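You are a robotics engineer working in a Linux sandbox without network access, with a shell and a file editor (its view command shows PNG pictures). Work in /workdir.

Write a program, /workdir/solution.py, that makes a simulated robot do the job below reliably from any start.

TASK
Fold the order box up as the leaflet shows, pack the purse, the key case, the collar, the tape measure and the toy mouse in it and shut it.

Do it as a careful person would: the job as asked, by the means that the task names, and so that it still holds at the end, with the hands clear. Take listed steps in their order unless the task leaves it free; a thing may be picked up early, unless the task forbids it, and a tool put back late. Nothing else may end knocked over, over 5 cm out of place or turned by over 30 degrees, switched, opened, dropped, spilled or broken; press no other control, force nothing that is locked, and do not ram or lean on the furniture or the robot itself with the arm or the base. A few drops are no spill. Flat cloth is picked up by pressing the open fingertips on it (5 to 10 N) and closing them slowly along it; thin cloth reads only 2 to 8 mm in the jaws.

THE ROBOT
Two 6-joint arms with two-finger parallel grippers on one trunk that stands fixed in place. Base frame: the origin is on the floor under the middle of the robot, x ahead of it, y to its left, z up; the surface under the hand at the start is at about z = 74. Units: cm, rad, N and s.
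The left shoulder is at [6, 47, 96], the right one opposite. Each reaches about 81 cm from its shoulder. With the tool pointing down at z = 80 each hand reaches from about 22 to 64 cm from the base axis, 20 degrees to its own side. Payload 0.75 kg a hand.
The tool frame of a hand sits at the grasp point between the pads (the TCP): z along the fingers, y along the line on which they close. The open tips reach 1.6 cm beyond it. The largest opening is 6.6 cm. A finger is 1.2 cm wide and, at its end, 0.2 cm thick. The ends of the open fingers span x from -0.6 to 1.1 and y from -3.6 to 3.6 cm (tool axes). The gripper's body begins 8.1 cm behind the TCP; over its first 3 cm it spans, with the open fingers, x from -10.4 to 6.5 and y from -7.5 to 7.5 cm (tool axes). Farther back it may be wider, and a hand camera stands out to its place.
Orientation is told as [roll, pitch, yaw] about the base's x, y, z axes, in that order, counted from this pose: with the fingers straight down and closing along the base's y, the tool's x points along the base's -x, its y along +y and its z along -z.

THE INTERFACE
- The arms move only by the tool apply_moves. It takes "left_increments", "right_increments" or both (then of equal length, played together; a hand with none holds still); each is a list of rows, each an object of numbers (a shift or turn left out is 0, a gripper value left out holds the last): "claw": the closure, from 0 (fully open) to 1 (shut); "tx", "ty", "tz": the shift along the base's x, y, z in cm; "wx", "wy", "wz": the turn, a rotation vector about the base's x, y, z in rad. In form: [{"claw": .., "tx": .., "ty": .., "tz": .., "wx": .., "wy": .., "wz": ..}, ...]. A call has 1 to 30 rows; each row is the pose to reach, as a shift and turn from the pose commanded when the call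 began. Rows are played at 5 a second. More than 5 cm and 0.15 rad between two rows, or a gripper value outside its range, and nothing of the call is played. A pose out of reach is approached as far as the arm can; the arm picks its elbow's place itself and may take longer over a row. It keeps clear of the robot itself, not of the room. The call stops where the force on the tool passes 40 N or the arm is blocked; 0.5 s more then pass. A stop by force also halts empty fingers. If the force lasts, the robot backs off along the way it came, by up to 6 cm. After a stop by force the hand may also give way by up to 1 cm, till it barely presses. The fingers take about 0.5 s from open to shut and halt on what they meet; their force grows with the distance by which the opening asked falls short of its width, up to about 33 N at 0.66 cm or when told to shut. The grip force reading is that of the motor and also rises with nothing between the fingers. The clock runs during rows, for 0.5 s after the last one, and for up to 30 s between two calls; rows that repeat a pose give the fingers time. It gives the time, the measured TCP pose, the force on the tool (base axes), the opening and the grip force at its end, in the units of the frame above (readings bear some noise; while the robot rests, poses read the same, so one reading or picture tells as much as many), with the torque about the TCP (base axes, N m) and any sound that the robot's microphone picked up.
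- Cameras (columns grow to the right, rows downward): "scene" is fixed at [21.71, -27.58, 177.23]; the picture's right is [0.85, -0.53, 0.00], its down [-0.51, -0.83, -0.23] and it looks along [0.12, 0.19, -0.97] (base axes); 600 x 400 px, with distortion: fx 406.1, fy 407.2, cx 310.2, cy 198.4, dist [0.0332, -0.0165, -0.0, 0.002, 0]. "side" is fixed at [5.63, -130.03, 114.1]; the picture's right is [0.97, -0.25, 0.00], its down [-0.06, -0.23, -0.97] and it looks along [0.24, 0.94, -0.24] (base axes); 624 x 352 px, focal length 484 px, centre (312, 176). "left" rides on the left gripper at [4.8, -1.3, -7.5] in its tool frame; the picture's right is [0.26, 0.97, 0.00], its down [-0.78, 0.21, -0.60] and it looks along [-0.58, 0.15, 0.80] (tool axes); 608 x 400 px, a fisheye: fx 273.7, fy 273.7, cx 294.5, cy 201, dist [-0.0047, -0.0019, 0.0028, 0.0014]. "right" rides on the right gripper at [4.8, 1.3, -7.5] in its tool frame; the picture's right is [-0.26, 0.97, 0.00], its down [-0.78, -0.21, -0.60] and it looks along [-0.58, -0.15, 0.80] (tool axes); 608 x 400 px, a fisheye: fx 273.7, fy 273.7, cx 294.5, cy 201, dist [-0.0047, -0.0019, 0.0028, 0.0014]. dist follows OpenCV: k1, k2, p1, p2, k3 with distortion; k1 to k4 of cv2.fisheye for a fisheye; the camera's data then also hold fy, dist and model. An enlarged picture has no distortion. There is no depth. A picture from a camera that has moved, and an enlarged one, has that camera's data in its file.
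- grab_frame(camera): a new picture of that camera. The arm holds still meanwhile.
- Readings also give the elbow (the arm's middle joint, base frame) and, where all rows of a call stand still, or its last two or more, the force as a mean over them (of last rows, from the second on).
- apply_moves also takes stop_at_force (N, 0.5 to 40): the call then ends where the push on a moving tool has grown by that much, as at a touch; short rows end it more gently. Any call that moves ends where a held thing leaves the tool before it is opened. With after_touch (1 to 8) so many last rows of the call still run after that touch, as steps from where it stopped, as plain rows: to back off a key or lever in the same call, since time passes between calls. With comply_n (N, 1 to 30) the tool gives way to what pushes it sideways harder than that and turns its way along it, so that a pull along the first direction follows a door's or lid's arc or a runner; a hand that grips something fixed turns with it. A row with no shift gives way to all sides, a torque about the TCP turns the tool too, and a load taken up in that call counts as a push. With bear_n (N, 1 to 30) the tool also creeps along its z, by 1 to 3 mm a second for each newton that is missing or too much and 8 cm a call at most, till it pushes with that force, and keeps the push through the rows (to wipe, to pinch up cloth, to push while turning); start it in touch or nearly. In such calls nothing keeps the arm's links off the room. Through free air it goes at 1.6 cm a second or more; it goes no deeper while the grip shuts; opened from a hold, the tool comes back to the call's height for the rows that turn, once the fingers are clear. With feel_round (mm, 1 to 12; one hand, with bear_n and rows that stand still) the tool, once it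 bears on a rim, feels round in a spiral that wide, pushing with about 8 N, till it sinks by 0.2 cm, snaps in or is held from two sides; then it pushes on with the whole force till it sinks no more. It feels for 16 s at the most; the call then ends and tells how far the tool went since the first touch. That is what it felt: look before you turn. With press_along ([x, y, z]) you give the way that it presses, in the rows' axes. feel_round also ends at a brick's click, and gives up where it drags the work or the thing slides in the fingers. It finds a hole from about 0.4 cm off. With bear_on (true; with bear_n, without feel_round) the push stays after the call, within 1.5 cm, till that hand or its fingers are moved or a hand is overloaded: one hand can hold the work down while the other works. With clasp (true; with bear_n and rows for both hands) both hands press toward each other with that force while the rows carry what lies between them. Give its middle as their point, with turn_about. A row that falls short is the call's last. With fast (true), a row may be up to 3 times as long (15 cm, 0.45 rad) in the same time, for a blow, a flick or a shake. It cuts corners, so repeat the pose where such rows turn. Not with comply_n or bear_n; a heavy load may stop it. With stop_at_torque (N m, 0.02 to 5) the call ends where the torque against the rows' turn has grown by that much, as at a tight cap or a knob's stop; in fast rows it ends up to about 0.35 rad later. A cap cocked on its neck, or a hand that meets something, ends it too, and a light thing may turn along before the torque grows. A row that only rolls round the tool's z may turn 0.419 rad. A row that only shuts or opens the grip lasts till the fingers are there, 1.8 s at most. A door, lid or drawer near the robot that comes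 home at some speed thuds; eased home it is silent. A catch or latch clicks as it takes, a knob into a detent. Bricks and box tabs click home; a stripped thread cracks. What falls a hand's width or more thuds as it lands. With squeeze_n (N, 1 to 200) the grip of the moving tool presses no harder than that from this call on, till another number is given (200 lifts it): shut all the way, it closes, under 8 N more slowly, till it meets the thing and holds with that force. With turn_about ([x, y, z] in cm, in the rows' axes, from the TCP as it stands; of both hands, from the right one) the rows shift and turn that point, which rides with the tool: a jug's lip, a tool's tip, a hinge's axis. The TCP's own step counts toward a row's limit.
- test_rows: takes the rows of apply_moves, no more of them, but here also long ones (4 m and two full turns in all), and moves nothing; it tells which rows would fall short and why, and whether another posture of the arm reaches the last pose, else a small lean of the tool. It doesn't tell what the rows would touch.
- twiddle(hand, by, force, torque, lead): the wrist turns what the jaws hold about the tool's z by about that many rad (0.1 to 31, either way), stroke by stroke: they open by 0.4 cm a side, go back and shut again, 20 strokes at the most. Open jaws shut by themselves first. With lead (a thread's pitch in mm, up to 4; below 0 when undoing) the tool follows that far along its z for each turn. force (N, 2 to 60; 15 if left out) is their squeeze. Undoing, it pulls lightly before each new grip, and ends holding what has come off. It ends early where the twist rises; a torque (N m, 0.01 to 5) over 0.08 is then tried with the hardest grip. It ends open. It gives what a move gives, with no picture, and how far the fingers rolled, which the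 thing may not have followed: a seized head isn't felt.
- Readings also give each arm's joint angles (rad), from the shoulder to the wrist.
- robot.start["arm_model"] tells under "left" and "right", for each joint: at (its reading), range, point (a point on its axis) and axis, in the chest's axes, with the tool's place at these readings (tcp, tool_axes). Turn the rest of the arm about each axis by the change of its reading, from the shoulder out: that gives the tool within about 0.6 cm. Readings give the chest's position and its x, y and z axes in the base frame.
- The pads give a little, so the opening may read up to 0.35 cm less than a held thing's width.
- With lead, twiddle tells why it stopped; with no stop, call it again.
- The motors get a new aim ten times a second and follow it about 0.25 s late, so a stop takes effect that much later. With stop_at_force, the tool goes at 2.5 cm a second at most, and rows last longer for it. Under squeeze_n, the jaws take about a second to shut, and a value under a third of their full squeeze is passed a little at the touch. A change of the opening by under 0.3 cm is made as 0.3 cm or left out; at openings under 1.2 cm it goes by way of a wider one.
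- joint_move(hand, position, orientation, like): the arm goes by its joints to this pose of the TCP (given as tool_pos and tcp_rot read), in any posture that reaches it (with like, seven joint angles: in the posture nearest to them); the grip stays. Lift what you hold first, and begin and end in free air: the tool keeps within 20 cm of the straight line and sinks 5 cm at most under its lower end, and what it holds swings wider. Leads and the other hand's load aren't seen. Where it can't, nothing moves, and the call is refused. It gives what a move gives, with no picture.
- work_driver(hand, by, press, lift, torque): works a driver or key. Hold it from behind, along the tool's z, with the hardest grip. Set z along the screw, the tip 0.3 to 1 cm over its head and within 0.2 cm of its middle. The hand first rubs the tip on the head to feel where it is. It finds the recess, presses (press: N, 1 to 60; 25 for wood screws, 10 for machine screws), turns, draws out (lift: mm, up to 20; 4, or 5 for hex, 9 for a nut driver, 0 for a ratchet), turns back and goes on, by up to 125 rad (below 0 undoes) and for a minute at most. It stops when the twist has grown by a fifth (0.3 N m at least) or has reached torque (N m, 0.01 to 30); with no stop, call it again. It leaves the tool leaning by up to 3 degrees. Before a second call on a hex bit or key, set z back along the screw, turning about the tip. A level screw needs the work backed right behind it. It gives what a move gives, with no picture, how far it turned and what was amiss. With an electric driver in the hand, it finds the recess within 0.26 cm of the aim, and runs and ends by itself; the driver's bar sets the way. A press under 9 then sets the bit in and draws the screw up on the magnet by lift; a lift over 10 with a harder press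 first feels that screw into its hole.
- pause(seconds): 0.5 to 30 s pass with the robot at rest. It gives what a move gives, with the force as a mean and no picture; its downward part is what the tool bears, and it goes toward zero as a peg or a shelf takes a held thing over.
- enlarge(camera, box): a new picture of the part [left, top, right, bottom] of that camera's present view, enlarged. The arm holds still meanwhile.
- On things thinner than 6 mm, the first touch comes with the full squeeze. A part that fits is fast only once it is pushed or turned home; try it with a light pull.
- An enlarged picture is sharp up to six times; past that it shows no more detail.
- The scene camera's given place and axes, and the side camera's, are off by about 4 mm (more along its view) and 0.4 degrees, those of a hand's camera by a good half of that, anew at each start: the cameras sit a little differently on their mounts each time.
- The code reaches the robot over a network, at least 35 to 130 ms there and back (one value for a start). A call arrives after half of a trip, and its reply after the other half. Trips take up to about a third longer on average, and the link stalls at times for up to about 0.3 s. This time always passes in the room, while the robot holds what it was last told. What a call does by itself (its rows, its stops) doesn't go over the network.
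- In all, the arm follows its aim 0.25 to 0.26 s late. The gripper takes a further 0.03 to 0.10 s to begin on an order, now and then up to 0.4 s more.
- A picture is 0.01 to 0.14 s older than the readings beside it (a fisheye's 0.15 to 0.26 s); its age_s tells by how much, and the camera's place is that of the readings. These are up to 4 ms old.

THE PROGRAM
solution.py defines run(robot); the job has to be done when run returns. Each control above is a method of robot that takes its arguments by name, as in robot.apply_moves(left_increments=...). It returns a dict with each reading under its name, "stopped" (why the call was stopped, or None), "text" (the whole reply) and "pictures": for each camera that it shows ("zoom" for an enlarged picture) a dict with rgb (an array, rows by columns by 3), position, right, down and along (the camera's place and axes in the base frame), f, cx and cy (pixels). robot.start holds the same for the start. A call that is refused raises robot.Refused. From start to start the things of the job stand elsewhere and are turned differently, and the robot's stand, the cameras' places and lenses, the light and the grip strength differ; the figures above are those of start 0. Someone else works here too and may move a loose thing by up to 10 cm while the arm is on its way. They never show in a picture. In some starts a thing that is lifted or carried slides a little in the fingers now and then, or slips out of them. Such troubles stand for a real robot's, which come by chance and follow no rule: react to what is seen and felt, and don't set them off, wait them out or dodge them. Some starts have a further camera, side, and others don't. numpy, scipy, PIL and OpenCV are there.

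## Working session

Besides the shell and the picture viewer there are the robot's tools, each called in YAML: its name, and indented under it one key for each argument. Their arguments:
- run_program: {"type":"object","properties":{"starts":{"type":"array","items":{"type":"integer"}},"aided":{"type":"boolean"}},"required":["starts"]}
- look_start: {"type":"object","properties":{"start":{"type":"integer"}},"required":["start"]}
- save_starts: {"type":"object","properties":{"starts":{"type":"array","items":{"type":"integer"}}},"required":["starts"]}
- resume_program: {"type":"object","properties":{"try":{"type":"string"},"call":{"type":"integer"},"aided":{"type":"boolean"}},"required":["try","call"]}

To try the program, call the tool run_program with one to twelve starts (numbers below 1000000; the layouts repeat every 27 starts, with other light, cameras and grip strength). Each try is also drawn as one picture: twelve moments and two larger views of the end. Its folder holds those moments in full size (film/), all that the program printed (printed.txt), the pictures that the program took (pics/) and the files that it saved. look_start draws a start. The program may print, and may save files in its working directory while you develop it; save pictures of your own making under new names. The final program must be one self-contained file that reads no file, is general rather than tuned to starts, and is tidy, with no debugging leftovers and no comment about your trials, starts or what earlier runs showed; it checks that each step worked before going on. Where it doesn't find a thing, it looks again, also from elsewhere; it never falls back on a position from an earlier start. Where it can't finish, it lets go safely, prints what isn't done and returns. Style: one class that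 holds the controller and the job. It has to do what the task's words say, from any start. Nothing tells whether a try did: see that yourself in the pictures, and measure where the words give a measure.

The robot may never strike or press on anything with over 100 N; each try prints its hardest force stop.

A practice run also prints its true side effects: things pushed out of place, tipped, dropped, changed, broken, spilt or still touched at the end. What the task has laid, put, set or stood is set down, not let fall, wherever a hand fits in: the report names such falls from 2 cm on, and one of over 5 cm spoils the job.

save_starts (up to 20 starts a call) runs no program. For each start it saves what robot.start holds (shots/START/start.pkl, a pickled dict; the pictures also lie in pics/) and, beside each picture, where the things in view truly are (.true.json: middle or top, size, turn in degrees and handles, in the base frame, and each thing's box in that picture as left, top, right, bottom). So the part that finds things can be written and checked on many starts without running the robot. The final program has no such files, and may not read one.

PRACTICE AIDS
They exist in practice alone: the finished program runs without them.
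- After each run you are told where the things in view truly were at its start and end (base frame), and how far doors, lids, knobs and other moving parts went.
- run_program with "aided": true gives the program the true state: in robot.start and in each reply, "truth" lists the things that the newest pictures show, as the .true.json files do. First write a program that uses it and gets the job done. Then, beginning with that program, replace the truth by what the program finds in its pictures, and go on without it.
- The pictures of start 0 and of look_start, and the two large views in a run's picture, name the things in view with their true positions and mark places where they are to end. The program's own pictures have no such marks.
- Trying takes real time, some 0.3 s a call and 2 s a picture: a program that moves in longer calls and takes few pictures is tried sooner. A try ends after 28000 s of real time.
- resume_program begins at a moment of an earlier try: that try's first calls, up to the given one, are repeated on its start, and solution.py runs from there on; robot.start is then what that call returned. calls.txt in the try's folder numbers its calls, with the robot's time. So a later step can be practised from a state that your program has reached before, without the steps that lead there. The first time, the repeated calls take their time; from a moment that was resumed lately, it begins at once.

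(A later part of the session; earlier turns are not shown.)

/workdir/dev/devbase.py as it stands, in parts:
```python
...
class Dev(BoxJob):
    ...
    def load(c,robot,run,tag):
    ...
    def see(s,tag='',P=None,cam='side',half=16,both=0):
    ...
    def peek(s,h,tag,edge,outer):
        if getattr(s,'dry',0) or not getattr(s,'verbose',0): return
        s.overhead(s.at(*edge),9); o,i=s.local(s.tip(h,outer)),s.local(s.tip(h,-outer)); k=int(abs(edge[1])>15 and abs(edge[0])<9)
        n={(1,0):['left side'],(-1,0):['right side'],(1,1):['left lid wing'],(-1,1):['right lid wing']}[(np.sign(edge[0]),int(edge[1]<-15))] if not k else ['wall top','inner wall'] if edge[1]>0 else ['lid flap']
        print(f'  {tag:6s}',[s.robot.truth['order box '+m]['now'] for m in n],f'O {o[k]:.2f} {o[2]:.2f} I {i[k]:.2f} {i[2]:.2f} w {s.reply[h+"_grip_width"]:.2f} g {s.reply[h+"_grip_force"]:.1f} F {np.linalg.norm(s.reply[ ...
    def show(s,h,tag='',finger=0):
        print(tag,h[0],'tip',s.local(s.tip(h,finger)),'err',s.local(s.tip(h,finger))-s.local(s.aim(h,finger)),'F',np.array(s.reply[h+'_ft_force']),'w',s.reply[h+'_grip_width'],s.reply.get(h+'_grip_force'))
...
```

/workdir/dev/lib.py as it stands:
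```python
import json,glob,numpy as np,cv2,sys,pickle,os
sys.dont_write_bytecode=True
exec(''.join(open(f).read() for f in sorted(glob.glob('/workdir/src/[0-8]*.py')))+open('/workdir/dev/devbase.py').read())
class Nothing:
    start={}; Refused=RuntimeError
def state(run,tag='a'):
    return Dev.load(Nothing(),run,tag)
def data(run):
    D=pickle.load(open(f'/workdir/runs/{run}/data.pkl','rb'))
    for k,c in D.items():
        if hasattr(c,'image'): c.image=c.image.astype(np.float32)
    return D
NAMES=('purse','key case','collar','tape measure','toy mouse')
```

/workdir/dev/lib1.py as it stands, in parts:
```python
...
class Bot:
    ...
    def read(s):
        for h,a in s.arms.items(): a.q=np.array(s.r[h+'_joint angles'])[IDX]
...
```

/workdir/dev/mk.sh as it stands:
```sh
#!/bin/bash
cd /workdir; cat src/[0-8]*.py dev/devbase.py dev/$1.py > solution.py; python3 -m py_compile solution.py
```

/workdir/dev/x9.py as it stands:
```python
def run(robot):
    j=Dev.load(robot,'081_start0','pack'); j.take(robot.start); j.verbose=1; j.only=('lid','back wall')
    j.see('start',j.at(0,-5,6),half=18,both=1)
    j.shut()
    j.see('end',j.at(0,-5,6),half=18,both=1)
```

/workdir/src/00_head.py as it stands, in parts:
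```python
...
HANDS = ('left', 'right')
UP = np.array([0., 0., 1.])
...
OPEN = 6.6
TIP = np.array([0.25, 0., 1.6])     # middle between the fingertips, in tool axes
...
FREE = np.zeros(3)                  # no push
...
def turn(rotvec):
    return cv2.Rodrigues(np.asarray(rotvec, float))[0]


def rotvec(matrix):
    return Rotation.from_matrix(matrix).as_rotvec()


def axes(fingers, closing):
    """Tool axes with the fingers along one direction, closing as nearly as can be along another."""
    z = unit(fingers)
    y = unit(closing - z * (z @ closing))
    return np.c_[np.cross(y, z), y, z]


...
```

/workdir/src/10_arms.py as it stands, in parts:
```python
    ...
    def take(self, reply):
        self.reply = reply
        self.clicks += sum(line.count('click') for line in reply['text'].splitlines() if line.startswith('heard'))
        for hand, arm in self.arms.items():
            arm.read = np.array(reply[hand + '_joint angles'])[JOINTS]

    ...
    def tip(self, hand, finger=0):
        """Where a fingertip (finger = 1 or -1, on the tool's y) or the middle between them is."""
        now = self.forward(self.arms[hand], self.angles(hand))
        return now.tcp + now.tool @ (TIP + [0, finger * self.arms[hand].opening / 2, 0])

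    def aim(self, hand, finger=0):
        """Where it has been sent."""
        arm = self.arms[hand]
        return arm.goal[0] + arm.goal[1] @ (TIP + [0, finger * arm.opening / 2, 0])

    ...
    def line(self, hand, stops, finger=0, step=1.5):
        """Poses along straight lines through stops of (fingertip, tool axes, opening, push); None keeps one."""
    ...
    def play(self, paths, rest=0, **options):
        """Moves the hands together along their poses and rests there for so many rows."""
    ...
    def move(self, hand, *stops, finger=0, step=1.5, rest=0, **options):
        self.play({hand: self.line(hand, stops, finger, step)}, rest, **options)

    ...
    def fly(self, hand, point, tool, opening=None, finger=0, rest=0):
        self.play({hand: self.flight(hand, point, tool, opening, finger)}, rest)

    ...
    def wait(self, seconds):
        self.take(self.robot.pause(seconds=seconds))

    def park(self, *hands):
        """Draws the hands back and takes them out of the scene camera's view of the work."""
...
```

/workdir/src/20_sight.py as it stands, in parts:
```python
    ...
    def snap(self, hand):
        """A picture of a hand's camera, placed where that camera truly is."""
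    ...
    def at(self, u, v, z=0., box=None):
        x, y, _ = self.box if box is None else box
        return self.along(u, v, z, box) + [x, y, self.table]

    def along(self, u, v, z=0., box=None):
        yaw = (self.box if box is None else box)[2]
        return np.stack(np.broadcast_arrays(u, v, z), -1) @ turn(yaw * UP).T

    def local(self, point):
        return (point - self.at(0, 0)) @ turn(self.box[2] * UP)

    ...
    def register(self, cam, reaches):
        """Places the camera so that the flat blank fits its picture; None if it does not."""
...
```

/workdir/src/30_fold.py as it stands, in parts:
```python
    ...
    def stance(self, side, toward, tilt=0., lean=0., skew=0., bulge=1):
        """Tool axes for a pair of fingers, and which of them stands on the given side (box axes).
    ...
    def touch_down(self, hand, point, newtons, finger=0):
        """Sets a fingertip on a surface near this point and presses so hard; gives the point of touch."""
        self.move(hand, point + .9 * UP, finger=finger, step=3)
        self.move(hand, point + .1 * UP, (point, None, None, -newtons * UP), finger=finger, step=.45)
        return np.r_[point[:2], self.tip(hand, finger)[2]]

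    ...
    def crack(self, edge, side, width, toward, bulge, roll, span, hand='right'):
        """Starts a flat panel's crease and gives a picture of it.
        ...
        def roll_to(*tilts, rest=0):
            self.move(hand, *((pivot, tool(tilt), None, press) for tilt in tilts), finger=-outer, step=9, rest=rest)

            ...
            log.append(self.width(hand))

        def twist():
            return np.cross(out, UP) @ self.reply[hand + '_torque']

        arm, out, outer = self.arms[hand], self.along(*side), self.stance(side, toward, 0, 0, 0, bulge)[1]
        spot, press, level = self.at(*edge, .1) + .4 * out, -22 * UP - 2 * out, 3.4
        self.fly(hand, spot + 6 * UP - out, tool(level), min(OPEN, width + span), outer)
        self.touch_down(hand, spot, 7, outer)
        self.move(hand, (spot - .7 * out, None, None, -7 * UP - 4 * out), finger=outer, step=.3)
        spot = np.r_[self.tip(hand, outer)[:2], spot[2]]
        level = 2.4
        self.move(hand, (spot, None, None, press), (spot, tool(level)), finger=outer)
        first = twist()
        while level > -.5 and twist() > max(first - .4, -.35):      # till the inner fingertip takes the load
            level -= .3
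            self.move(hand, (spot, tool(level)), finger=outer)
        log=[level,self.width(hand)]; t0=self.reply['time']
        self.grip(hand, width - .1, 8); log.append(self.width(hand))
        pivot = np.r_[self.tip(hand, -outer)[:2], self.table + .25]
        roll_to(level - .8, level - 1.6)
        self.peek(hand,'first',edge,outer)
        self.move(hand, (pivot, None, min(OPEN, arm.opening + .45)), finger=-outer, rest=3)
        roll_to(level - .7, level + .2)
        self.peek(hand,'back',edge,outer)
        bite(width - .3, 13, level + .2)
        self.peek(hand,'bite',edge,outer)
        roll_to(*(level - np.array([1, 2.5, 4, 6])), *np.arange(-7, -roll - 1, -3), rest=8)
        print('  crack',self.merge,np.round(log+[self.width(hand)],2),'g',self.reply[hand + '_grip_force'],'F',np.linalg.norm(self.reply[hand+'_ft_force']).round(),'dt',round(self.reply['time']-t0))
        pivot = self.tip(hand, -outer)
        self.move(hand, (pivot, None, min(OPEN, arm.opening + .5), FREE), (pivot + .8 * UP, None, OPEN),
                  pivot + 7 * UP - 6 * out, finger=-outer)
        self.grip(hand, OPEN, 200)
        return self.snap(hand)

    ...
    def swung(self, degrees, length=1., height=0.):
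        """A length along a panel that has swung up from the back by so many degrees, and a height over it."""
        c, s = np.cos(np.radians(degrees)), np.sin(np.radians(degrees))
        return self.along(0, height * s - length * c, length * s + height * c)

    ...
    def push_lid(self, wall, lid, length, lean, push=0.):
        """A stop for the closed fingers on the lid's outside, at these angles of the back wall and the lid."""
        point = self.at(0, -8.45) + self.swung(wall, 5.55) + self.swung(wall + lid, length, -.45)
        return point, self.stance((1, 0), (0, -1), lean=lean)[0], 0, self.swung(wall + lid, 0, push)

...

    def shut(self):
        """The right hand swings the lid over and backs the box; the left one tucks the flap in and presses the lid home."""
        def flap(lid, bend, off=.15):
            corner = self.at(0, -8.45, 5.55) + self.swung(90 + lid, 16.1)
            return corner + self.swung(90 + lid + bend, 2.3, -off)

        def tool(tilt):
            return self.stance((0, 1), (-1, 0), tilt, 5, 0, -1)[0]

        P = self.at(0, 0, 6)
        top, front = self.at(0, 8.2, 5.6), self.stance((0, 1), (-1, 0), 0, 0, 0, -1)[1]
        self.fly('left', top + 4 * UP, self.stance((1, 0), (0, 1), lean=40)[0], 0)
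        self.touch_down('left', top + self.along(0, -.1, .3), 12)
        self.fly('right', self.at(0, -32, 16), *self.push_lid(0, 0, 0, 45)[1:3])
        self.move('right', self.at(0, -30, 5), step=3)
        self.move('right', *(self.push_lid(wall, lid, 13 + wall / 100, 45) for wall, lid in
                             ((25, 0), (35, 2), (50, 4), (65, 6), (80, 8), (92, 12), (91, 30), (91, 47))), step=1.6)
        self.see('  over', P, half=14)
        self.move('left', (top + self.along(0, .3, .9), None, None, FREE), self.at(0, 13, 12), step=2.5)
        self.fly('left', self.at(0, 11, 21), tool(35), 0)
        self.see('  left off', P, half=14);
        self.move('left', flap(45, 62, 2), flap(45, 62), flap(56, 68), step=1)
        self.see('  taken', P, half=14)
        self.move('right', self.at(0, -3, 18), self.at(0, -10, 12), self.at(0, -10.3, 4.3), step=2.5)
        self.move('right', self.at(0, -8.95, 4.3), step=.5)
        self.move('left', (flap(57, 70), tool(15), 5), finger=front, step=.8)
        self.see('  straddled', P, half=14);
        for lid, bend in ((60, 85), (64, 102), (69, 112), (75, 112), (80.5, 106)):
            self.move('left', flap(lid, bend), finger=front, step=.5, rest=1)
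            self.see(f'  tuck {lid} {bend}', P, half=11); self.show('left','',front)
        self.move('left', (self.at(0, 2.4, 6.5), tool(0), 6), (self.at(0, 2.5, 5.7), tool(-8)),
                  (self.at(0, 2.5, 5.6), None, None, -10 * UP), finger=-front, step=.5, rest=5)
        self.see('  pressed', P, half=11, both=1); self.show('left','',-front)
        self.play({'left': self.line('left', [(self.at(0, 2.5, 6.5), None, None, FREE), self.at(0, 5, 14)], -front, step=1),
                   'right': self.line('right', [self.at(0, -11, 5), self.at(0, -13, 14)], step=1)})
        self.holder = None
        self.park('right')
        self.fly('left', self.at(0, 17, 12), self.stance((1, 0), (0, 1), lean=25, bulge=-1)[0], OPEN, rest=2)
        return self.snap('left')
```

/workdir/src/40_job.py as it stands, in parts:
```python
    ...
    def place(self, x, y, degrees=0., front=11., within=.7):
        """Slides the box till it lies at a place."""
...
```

View /workdir/dev/v.png

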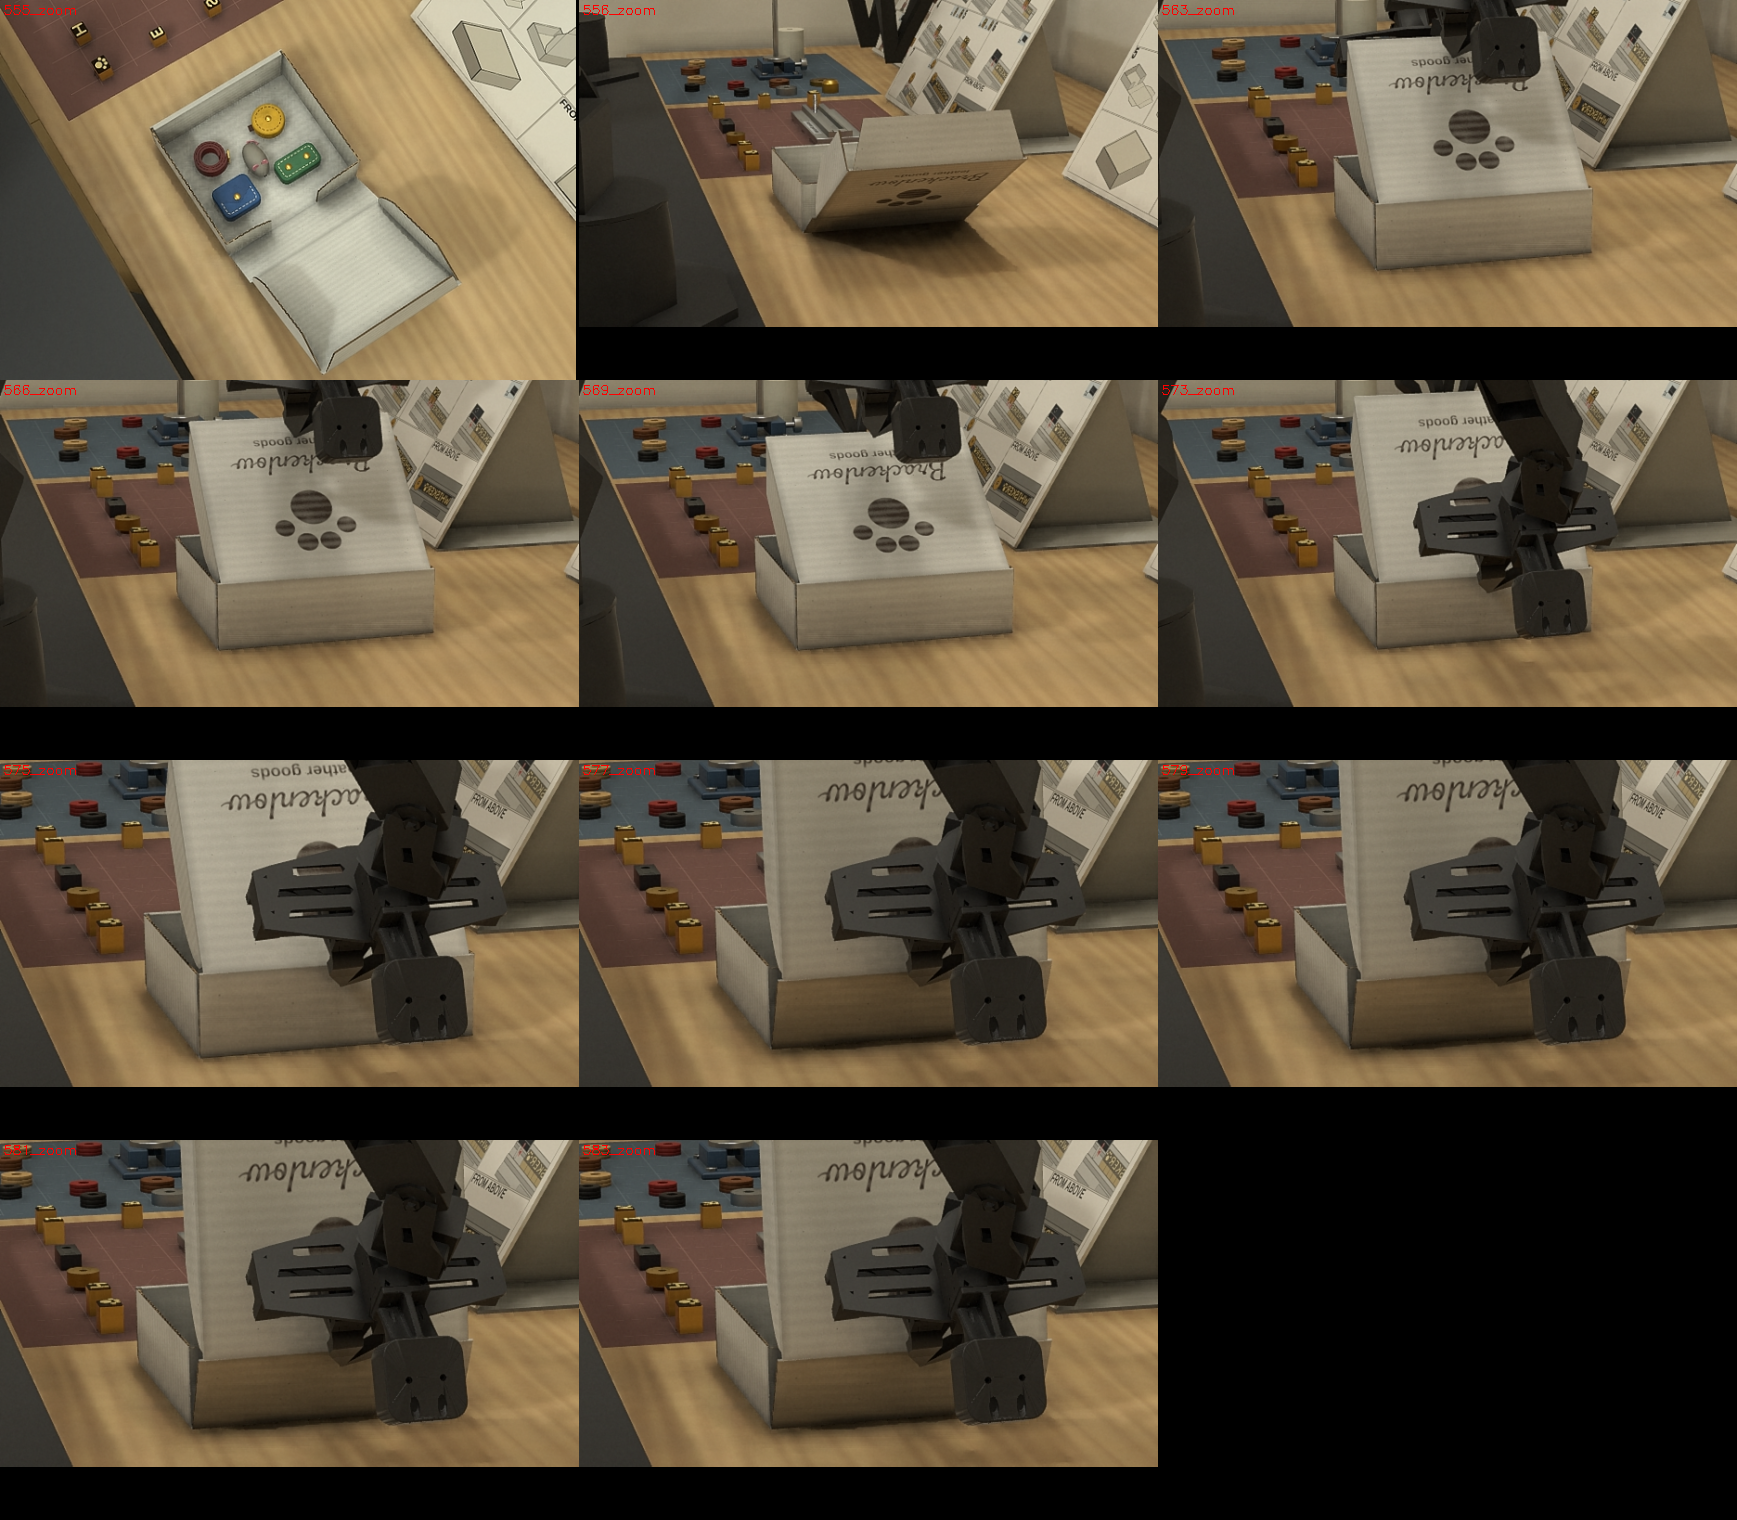

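```bash
cd /workdir; grep -h -i 'pressed\|^end\|free\|off' runs/070*/printed.txt | tail -8; python3 - <<'E'
import re
s=open('src/30_fold.py').read()
i=s.index('    def shut(self):')
s=s[:i]+'''    def shut(self):
        """The right hand swings the lid over and spans its crease; the left one tucks the flap in and presses the lid home."""
        def tool(tilt):
            return self.stance((0, -1), (-1, 0), tilt, 5, 0, -1)[0]

        def span(lid, push):
            foot, start, ray = self.at(0, -8.65, 4.1), hinge + self.swung(90 + lid, 0, -.15), self.swung(90 + lid)
            ahead = (start - foot) @ ray
            point = start + ray * (np.sqrt(ahead ** 2 + OPEN ** 2 - (start - foot) @ (start - foot)) - ahead)
            return point, tool(np.degrees(np.arcsin((point - foot)[2] / OPEN))), OPEN, self.swung(90 + lid, 0, push)

        def flap(lid, bend, off=.25, push=0.):
            point = hinge + self.swung(90 + lid, 16.1) + self.swung(90 + lid + bend, 2.3, -off)
            return point, tool(-40), 0, self.swung(90 + lid + bend, 0, push)

        P = self.at(0, 0, 6)
        hinge, top, front = self.at(0, -8.45, 5.55), self.at(0, 8.1, 5.9), -self.stance((0, -1), (-1, 0), 0, 0, 0, -1)[1]
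        self.fly('left', top + 4 * UP, self.stance((1, 0), (0, 1), lean=40)[0], 0)
        self.touch_down('left', top, 12)
        self.fly('right', self.at(0, -33, 16), tool(45), 0)
        self.move('right', self.at(0, -30, 5), step=3)
        self.move('right', *(self.push_lid(wall, lid, 13 + wall / 100, 45)[0] for wall, lid in
                             ((25, 0), (35, 2), (50, 4), (65, 6), (80, 8), (91, 12))), finger=front, step=1.6)
        self.see('  up', P, half=14)
        self.move('right', (self.push_lid(90, 18, 11, 45)[0], None, OPEN), self.push_lid(90, 25, 7, 45)[0], finger=front, step=1)
        self.see('  slid', P, half=14)
        self.move('right', self.push_lid(90, 40, 6.3, 45)[0], span(53, 3), finger=front, step=.6)
        self.see('  spanned', P, half=14)
        self.move('left', (top + self.along(0, .4, .6), None, None, FREE), self.at(0, 14, 11), step=2.5)
        self.fly('left', self.at(0, 13, 13), tool(-40), 0)
        self.move('right', span(60, 3), span(66, 3), finger=front, step=.4)
        self.see('  left off', P, half=14); self.show('right','',front)
        self.move('left', flap(66, 62, 1.5), flap(66, 72), step=1)
        for lid, bend in ((67, 90), (69, 108), (74, 110), (80, 104)):
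            self.play({'left': self.line('left', [flap(lid, bend, push=3)], step=.4),
                       'right': self.line('right', [span(lid, 5)], front, step=.12)}, rest=1)
            self.see(f'  tuck {lid} {bend}', P, half=11); self.show('left'); self.show('right','',front)
        self.move('left', (self.at(0, 9, 7.5), None, None, FREE), self.at(0, 9, 10), (self.at(0, 6.5, 9.5), tool(-25)))
        self.see('  in', P, half=11)
        self.play({'left': self.line('left', [self.at(0, 6.5, 6), (self.at(0, 6.5, 5.7), None, None, -8 * UP)], step=.4),
                   'right': self.line('right', [span(86, 2)], front, step=.1)})
        self.see('  pressed', P, half=11, both=1); self.show('left')
        self.wait(10)
        self.move('right', (self.aim('right') + self.along(0, -1, 1), None, None, FREE), self.at(0, -11, 15), step=1.5)
        self.see('  right off', P, half=11, both=1)
        self.move('left', (self.at(0, 6.5, 6.5), None, None, FREE), self.at(0, 9, 14), step=1)
        self.holder = None
        self.park('right')
        self.fly('left', self.at(0, 17, 12), self.stance((1, 0), (0, 1), lean=25, bulge=-1)[0], OPEN, rest=2)
        return self.snap('left')
'''
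open('src/30_fold.py','w').write(s)
E
cat >> dev/x9.py <<'E'
    j.park(*HANDS); j.wait(20)
    j.see('later',j.at(0,-5,6),half=18,both=1)
E
dev/mk.sh x9
```

```text
  left off [38.6, 7.9, 74.1] 1 0 LF58 L43 BW90 RLW93 LLW99 A91
  pressed [38.7, 6.9, 74.1] 0 0 LF87 L93 BW89 RLW93? LLW99? A90
  free [38.7, 6.9, 74.1] 0 0 LF87 L94 BW89 RLW93? LLW99? A90
end [38.7, 6.9, 74.1] 0 0 LF87? L94? BW89? RLW93? LLW99? 
```

resume_program:
  try: "081_start0"
  call: 497
  aided: true

```text
start 0: the program ran to its end; ended at 1227 s after 45 calls; force stops 0; side effects: none; picture: runs/083_start0/film.png
truly, at the start (base frame, cm): order box middle [34.2, -14.9, 74.1], turned 160.0 degrees; purse middle [45.5, 7.7, 74.9], turned -47.0 degrees; order box inside top [34.1, -15.1, 74.2], turned 160.0 degrees; key case middle [55.5, 11.6, 74.9], turned 132.0 degrees; collar middle [27.6, 8.1, 74.8], turned -20.0 degrees; tape measure middle [31.4, 16.1, 74.8], turned 159.0 degrees; toy mouse middle [38.3, 19.6, 74.9], turned -2.0 degrees; brass e type middle [36.8, 25.0, 75.1], turned -90.0 degrees; brass s type middle [44.8, 25.0, 75.1], turned -90.0 degrees; brass paw type middle [28.8, 25.0, 75.1], turned -90.0 degrees; brass h type middle [28.8, 30.5, 75.1], turned -90.0 degrees; thumb nut middle [28.8, 39.0, 74.8], turned -90.0 degrees; type holder middle [42.8, 44.5, 76.0], turned -90.0 degrees; order box inner wall middle [40.1, 1.0, 74.1], turned to -0.0 degrees (shut 90.0, open 0.0); order box right side middle [23.1, -10.9, 74.1], turned to -0.0 degrees (shut 90.0, open 0.0); end stop middle [28.8, 48.2, 74.7], turned -90.0 degrees
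truly, at the end (base frame, cm): order box middle [38.6, 5.3, 74.1], turned -179.0 degrees; order box inside top [38.6, 5.2, 74.2], turned -179.0 degrees; end stop middle [28.8, 48.2, 74.7], turned -90.0 degrees; thumb nut middle [28.8, 39.0, 74.8], turned -90.0 degrees; oil bottle middle [22.3, -68.3, 77.9], turned -90.0 degrees; brass h type middle [28.8, 30.5, 75.1], turned -90.0 degrees; type holder middle [42.8, 44.5, 76.0], turned -90.0 degrees; brass paw type middle [28.8, 25.0, 75.1], turned -90.0 degrees; dubbin tin middle [22.3, -75.5, 75.4], turned -90.0 degrees; brass e type middle [36.8, 25.0, 75.1], turned -90.0 degrees; brass s type middle [44.8, 25.0, 75.1], turned -90.0 degrees; order box wall top middle [38.5, 13.6, 79.5], turned to 87.9 degrees (shut 90.0, open 0.0); order box front wall middle [38.5, 13.8, 76.8], turned to 89.5 degrees (shut 90.0, open 0.0); order box inner wall middle [38.5, 13.3, 76.9], turned to 91.3 degrees (shut 90.0, open 0.0); wooden care box middle [42.8, -80.5, 75.3], turned -90.0 degrees; order box lid flap middle [38.5, 12.9, 76.7], turned to 86.2 degrees (shut 90.0, open 0.0)
truly, parts that move: order box inner wall turns from 90 (shut) to 0 (open) degrees: -0 at the start, -0 to 91.3 on the way, 91.3 at the end; order box right side turns from 90 (shut) to 0 (open) degrees: -0 at the start, -0 to 89.5 on the way, 89.5 at the end; order box lid flap turns from 90 (shut) to 0 (open) degrees: 68.7 at the start, 67.8 to 121 on the way, 86.2 at the end; order box wall top turns from 90 (shut) to 0 (open) degrees: 87.9 at the start, 87.9 to 87.9 on the way, 87.9 at the end; order box front wall turns from 90 (shut) to 0 (open) degrees: 89.5 at the start, 89.5 to 90.5 on the way, 89.5 at the end; order box left front ear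 turns from 90 (shut) to 0 (open) degrees: 89.6 at the start, 89.6 to 90.7 on the way, 89.6 at the end; order box left side turns from 90 (shut) to 0 (open) degrees: 89.1 at the start, 89.1 to 89.5 on the way, 89.5 at the end; order box lid turns from 90 (shut) to 0 (open) degrees: -1.5 at the start, -1.5 to 93.7 on the way, 93.7 at the end
start [38.8, 4.8, 74.1] 1 0 LF69 L15? BW33? LLW96? RLW102? 
  up [38.8, 4.8, 74.1] 1 0 LF69 L12 BW33? LLW96 RLW93 A90
  slid [38.8, 4.8, 74.1] 1 0 LF69? L23 BW90 LLW96 RLW93? A90
  spanned [38.9, 4.8, 74.1] 1 0 LF68 L50 BW90 LLW96? RLW93? A91
  left off [38.7, 5.3, 74.1] 1 0 LF68 L63 BW90 LLW96 RLW93 A91
 r tip [-0.19 -3.39  7.67] err [-0.19 -0.06 -0.33] F [-8.2 -8.9  3.6] w 6.57 0.3
  tuck 67 90 [38.6, 5.3, 74.1] 1 0 LF99 L68 BW89 LLW96? RLW93? A90
 l tip [0.03 7.53 9.76] err [ 0.03  0.03 -0.06] F [-5.8  8.   3.4] w 0.0 25.8
 r tip [-0.17 -3.25  7.5 ] err [-0.17  0.02 -0.42] F [-7.1 -9.9  4.4] w 6.53 0.1
  tuck 69 108 [38.6, 5.3, 74.1] 1 0 LF120 L71 BW88 LLW96? RLW93? A89
 l tip [-0.04  6.89  8.96] err [-0.04 -0.06 -0.08] F [-6.8  8.4  3.6] w 0.0 26.4
 r tip [-0.15 -3.24  7.19] err [-0.15 -0.09 -0.55] F [-6.  -9.2  3.5] w 6.53 0.0
  tuck 74 110 [38.6, 5.3, 74.1] 1 0 LF121 L77 BW88 LLW96? RLW93? A89
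 l tip [-0.08  7.02  7.74] err [-0.08 -0.09  0.06] F [ 1.  -0.3  3.2] w 0.0 25.8
 r tip [-0.14 -3.13  6.75] err [-0.14 -0.25 -0.56] F [ -7.4 -11.4   4.8] w 6.53 0.1
  tuck 80 104 [38.6, 5.3, 74.1] 1 0 LF114 L83 BW87 LLW96? RLW93? A88
 l tip [-0.11  7.39  6.04] err [-0.11 -0.11  0.01] F [1.5 0.6 3.1] w 0.0 25.7
 r tip [-0.13 -2.94  6.19] err [-0.13 -0.34 -0.55] F [ -7.6 -11.7   4.2] w 6.57 0.0
  in [38.6, 5.3, 74.1] 1 0 LF93 L83 BW88 LLW96? RLW93? A88
  pressed [38.6, 5.3, 74.1] 1 0 LF87 L93 BW89 LLW96? RLW93? A90
 l tip [-0.54  6.6   5.08] err [-0.54  0.1  -0.62] F [ 1.3 -2.   6. ] w 0.0 25.6
  right off [38.6, 5.3, 74.1] 1 0 LF87 L93 BW89? LLW96 RLW92 A90
end [38.6, 5.3, 74.1] 1 0 LF86 L94? BW88? LLW96? RLW92? 
later [38.6, 5.3, 74.1] 1 0 LF86? L94? BW88? LLW96? RLW92?
```

```bash
cd /workdir; python3 dev/mont.py runs/083_start0 4 0.72 4: 
```

```text
runs/083_start0 17
```

View /workdir/dev/v.png

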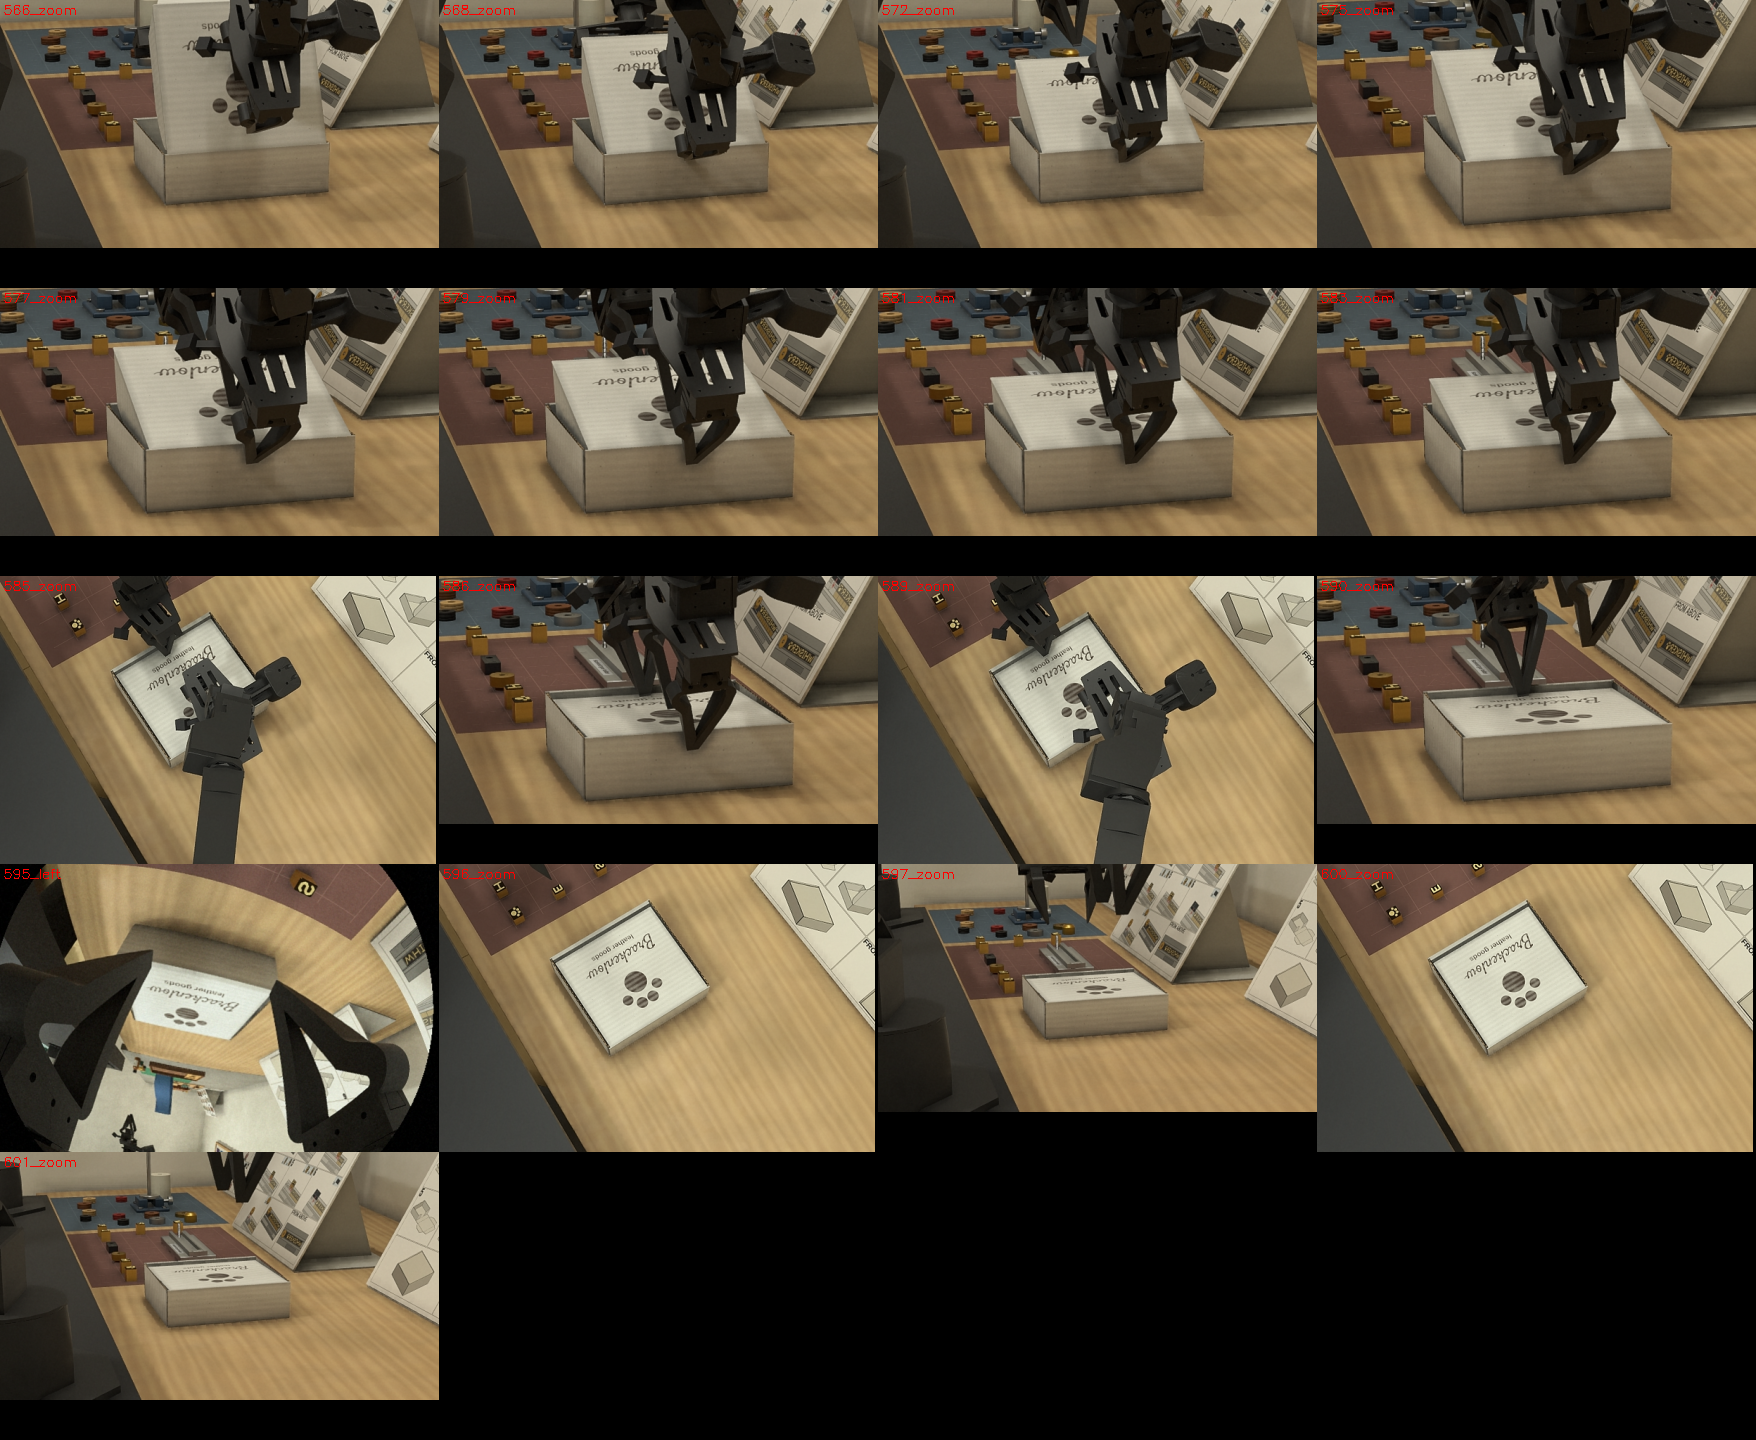

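```bash
cd /workdir; cat > dev/e9.py <<'E'
exec(open('/workdir/dev/lib.py').read())
for s in sys.argv[1:]:
    run=f'081_start{s}'; print('==',s)
    for n in range(1,13):
        try: cam,box,table,folds,names,settings,white=pickle.load(open(f'runs/{run}/jd_{n:02d}.pkl','rb'))
        except Exception: break
        if len(settings)!=31: break
        j=state(run,f'j{n}'); cam.image=cam.image.astype(np.float32)
        for k,v in cam.truth.items(): j.folds[k]=v
        seen=j.register(cam,(20,10,4,2))
        if not seen: print(names,'no'); continue
        # error of the fingertip
        pos=j.local(cam.position); ax=turn(-j.box[2]*UP)@cam.axes
        tipc=cam.mount[1].T@(TIP-cam.mount[0])
        d=(seen.position+seen.axes@tipc)-(pos+ax@tipc); r=np.degrees(rotvec(seen.axes@ax.T))
        print(f'{names[0]:11s}',cam.truth.get(names[0]),'tip off',d,'rot',r,'sd',np.sqrt(np.diag(seen.spread))[:3])
E
python3 dev/e9.py 8 25 4 16
```

```text
== 8
inner wall  12.0 tip off [0.04 0.07 0.18] rot [ 0.05  0.24 -0.22] sd [0.07 0.04 0.04]
near wall   14.5 tip off [-0.14  0.08  0.03] rot [ 0.19 -0.26 -0.22] sd [0.04 0.04 0.02]
near wing   0.4 tip off [-0.04  0.11 -0.03] rot [ 0.18 -0.09  0.04] sd [0.03 0.01 0.01]
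near wing   0.5 tip off [-0.1   0.1  -0.08] rot [ 0.    0.01 -0.07] sd [0.03 0.01 0.01]
near wing   0.5 tip off [ 0.02  0.09 -0.05] rot [ 0.04 -0.13 -0.03] sd [0.03 0.01 0.01]
near wing   0.4 tip off [-0.01  0.06 -0.02] rot [ 0.01 -0.03  0.02] sd [0.03 0.01 0.01]
near wing   0.4 tip off [-0.01  0.03 -0.06] rot [-0.   -0.02 -0.02] sd [0.03 0.01 0.01]
== 25
inner wall  11.0 tip off [0.14 0.14 0.1 ] rot [0.25 0.16 0.31] sd [0.11 0.07 0.05]
near wall   13.9 tip off [ 0.01 -0.   -0.02] rot [-0.07 -0.11 -0.05] sd [0.04 0.04 0.02]
near wing   0.8 tip off [-0.03  0.03 -0.06] rot [-0.01  0.07 -0.05] sd [0.03 0.01 0.01]
near wing   1.0 tip off [-0.04  0.04 -0.09] rot [-0.01  0.16  0.03] sd [0.03 0.01 0.01]
near wing   0.5 tip off [-0.07  0.04 -0.05] rot [ 0.05  0.11 -0.12] sd [0.03 0.01 0.01]
near wing   0.5 tip off [-0.08  0.04  0.02] rot [0.  0.2 0. ] sd [0.03 0.01 0.01]
near wing   0.5 tip off [-0.02  0.02 -0.06] rot [0.09 0.04 0.03] sd [0.03 0.01 0.01]
== 4
inner wall  10.6 tip off [-0.02 -0.1  -0.01] rot [-0.04  0.43  0.19] sd [0.07 0.04 0.04]
near wall   14.0 tip off [-0.15  0.14  0.09] rot [ 0.04 -0.26 -0.01] sd [0.04 0.05 0.02]
near wing   14.3 tip off [0.01 0.1  0.03] rot [0.01 0.07 0.09] sd [0.03 0.01 0.01]
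far wall    12.8 tip off [-0.05 -0.15  0.01] rot [-0.04 -0.03  0.1 ] sd [0.17 0.13 0.14]
far wing    0.3 tip off [-0.01  0.06 -0.05] rot [ 0.05 -0.1  -0.11] sd [0.03 0.02 0.03]
far wing    0.5 tip off [-0.07 -0.03 -0.11] rot [-0.07  0.07 -0.19] sd [0.03 0.02 0.03]
far wing    0.4 tip off [-0.01 -0.03 -0.08] rot [-0.09  0.01 -0.24] sd [0.03 0.02 0.03]
far wing    0.4 tip off [-0.09 -0.   -0.02] rot [-0.07 -0.08 -0.29] sd [0.03 0.02 0.03]
far wing    10.5 tip off [-0.07 -0.01 -0.09] rot [ 0.02 -0.05 -0.19] sd [0.03 0.02 0.03]
flap        11.3 tip off [-0.18 -0.09 -0.18] rot [ 0.31 -0.43  0.39] sd [0.14 0.08 0.05]
== 16Traceback (most recent call last):
  File "/workdir/dev/e9.py", line 9, in <module>
    for k,v in cam.truth.items(): j.folds[k]=v
               ^^^^^^^^^
AttributeError: 'types.SimpleNamespace' object has no attribute 'truth'
```

```bash
cd /workdir; for s in 8 25; do grep -n -B3 -A1 -m3 '^  crack' runs/081_start$s/log.txt | tail -6 | cut -c1-150; done; grep -n -B3 -A1 -m5 '^  crack' runs/081_start4/log.txt | tail -8 | cut -c1-150
```

```text
37-look 158 t303 [ 46.78 -13.56   0.79] err [-0.12  0.03] -0.2 q343/343 NW14?/14
38-JUDGE 2 near wall est [13] true [14.5]
39-SAVED j2 call 158 t 303.2
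40-look 165 t320 [ 45.22 -13.09   0.44] err [-0.08 -0.  ] -0.6 q346/346
41:  crack 1 [-0.    5.82  5.44  4.24  4.02] g 0.0 F 27.0 dt 17
42-look 189 t360 [ 45.82 -13.     1.48] err [-0.08 -0.01] -0.5 q312/341 NWg0/11
29-look 142 t269 [ 46.92 -13.56  -0.69] err [ 0.04 -0.62] 0.3 q348/348 NW14?/14
30-JUDGE 2 near wall est [15] true [13.9]
31-SAVED j2 call 142 t 269.0
32-look 149 t285 [ 45.09 -13.03   0.62] err [ 0.11 -0.69] -0.4 q346/346
33:  crack 0 [-0.3   5.77  4.74  4.48  4.18] g 0.0 F 28.0 dt 11
34-look 174 t320 [ 45.47 -12.98   1.56] err [ 0.1  -0.64] -0.4 q347/347 NWg1/7
28-SAVED j3 call 139 t 277.1
29-look 146 t294 [ 40.89 -13.06   1.62] err [-0.7  -0.05] 0.6 q344/344
30:  crack 0 [0.9  6.24 6.22 6.03 5.33] g 4.3 F 16.0 dt 20
31-look 167 t335 [ 38.92 -13.22   1.25] err [-0.77 -0.01] 0.3 q305/305 FW13?/12
32-JUDGE 4 far wall est [13] true [12.8]
33-SAVED j4 call 167 t 335.0
34:  crack 0 [0.9  5.68 5.66 5.6  4.4 ] g 0.1 F 7.0 dt 19
35-look 188 t376 [ 38.06 -12.99  -0.98] err [-0.73  0.02] 0.0 q334/342 FWg0?/9
```

```bash
cd /workdir; python3 - <<'E'
s=open('src/30_fold.py').read()
s=s.replace("""        first = twist()
        while level > -.5 and twist() > max(first - .4, -.35):      # till the inner fingertip takes the load
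            level -= .3
            self.move(hand, (spot, tool(level)), finger=outer)
""","""        first = twist()
        self.peek(hand,f'lv {level:.1f} tw {twist():.2f}',edge,outer)
        while level > -.5 and twist() > max(first - .4, -.35):      # till the inner fingertip takes the load
            level -= .3
            self.move(hand, (spot, tool(level)), finger=outer)
            self.peek(hand,f'lv {level:.1f} tw {twist():.2f}',edge,outer)
""")
s=s.replace("""        self.touch_down(hand, spot, 7, outer)
""","""        self.touch_down(hand, spot, 7, outer)
        self.peek(hand,f'down tw {twist():.2f}',edge,outer)
""")
s=s.replace("""        spot = np.r_[self.tip(hand, outer)[:2], spot[2]]
""","""        self.peek(hand,f'drag tw {twist():.2f}',edge,outer)
        spot = np.r_[self.tip(hand, outer)[:2], spot[2]]
""")
s=s.replace("""        roll_to(*(level - np.array([1, 2.5, 4, 6])), *np.arange(-7, -roll - 1, -3), rest=8)
""","""        if getattr(self,'steps',0):
            for t in (*(level - np.array([1, 2.5, 4, 6])), *np.arange(-7, -roll - 1, -3)): roll_to(t); self.peek(hand,f'{t:.1f} tw {twist():.2f}',edge,outer)
        else: roll_to(*(level - np.array([1, 2.5, 4, 6])), *np.arange(-7, -roll - 1, -3), rest=8)
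""")
s=s.replace("""((67, 90), (69, 108), (74, 110), (80, 104))""","""((67, 88), (69, 102), (74, 104), (80, 100))""").replace("[span(lid, 5)]","[span(lid, 3)]")
open('src/30_fold.py','w').write(s)
E
cat > dev/x8.py <<'E'
def run(robot):
    run,tag=('081_start8','j2') if robot.start['time']<310 else ('081_start4','j4')
    j=Dev.load(robot,run,tag); j.take(robot.start); j.verbose=1; j.steps=1
    near, far = min(45., j.leaflet - 16.5), min(40.5, j.leaflet - 17.2)
    if tag=='j2':
        j.place(near,-13,within=1.6); j.crack((-13.45, -23), (-1, 0), 4.65, (0, -1), -1, 31, 1.1)
    else:
        j.place(far,-13,within=1.6); j.crack((13.45, -23), (1, 0), 4.65, (0, -1), -1, 30, 1.1)
E
dev/mk.sh x8
```

```text
(no output)
```

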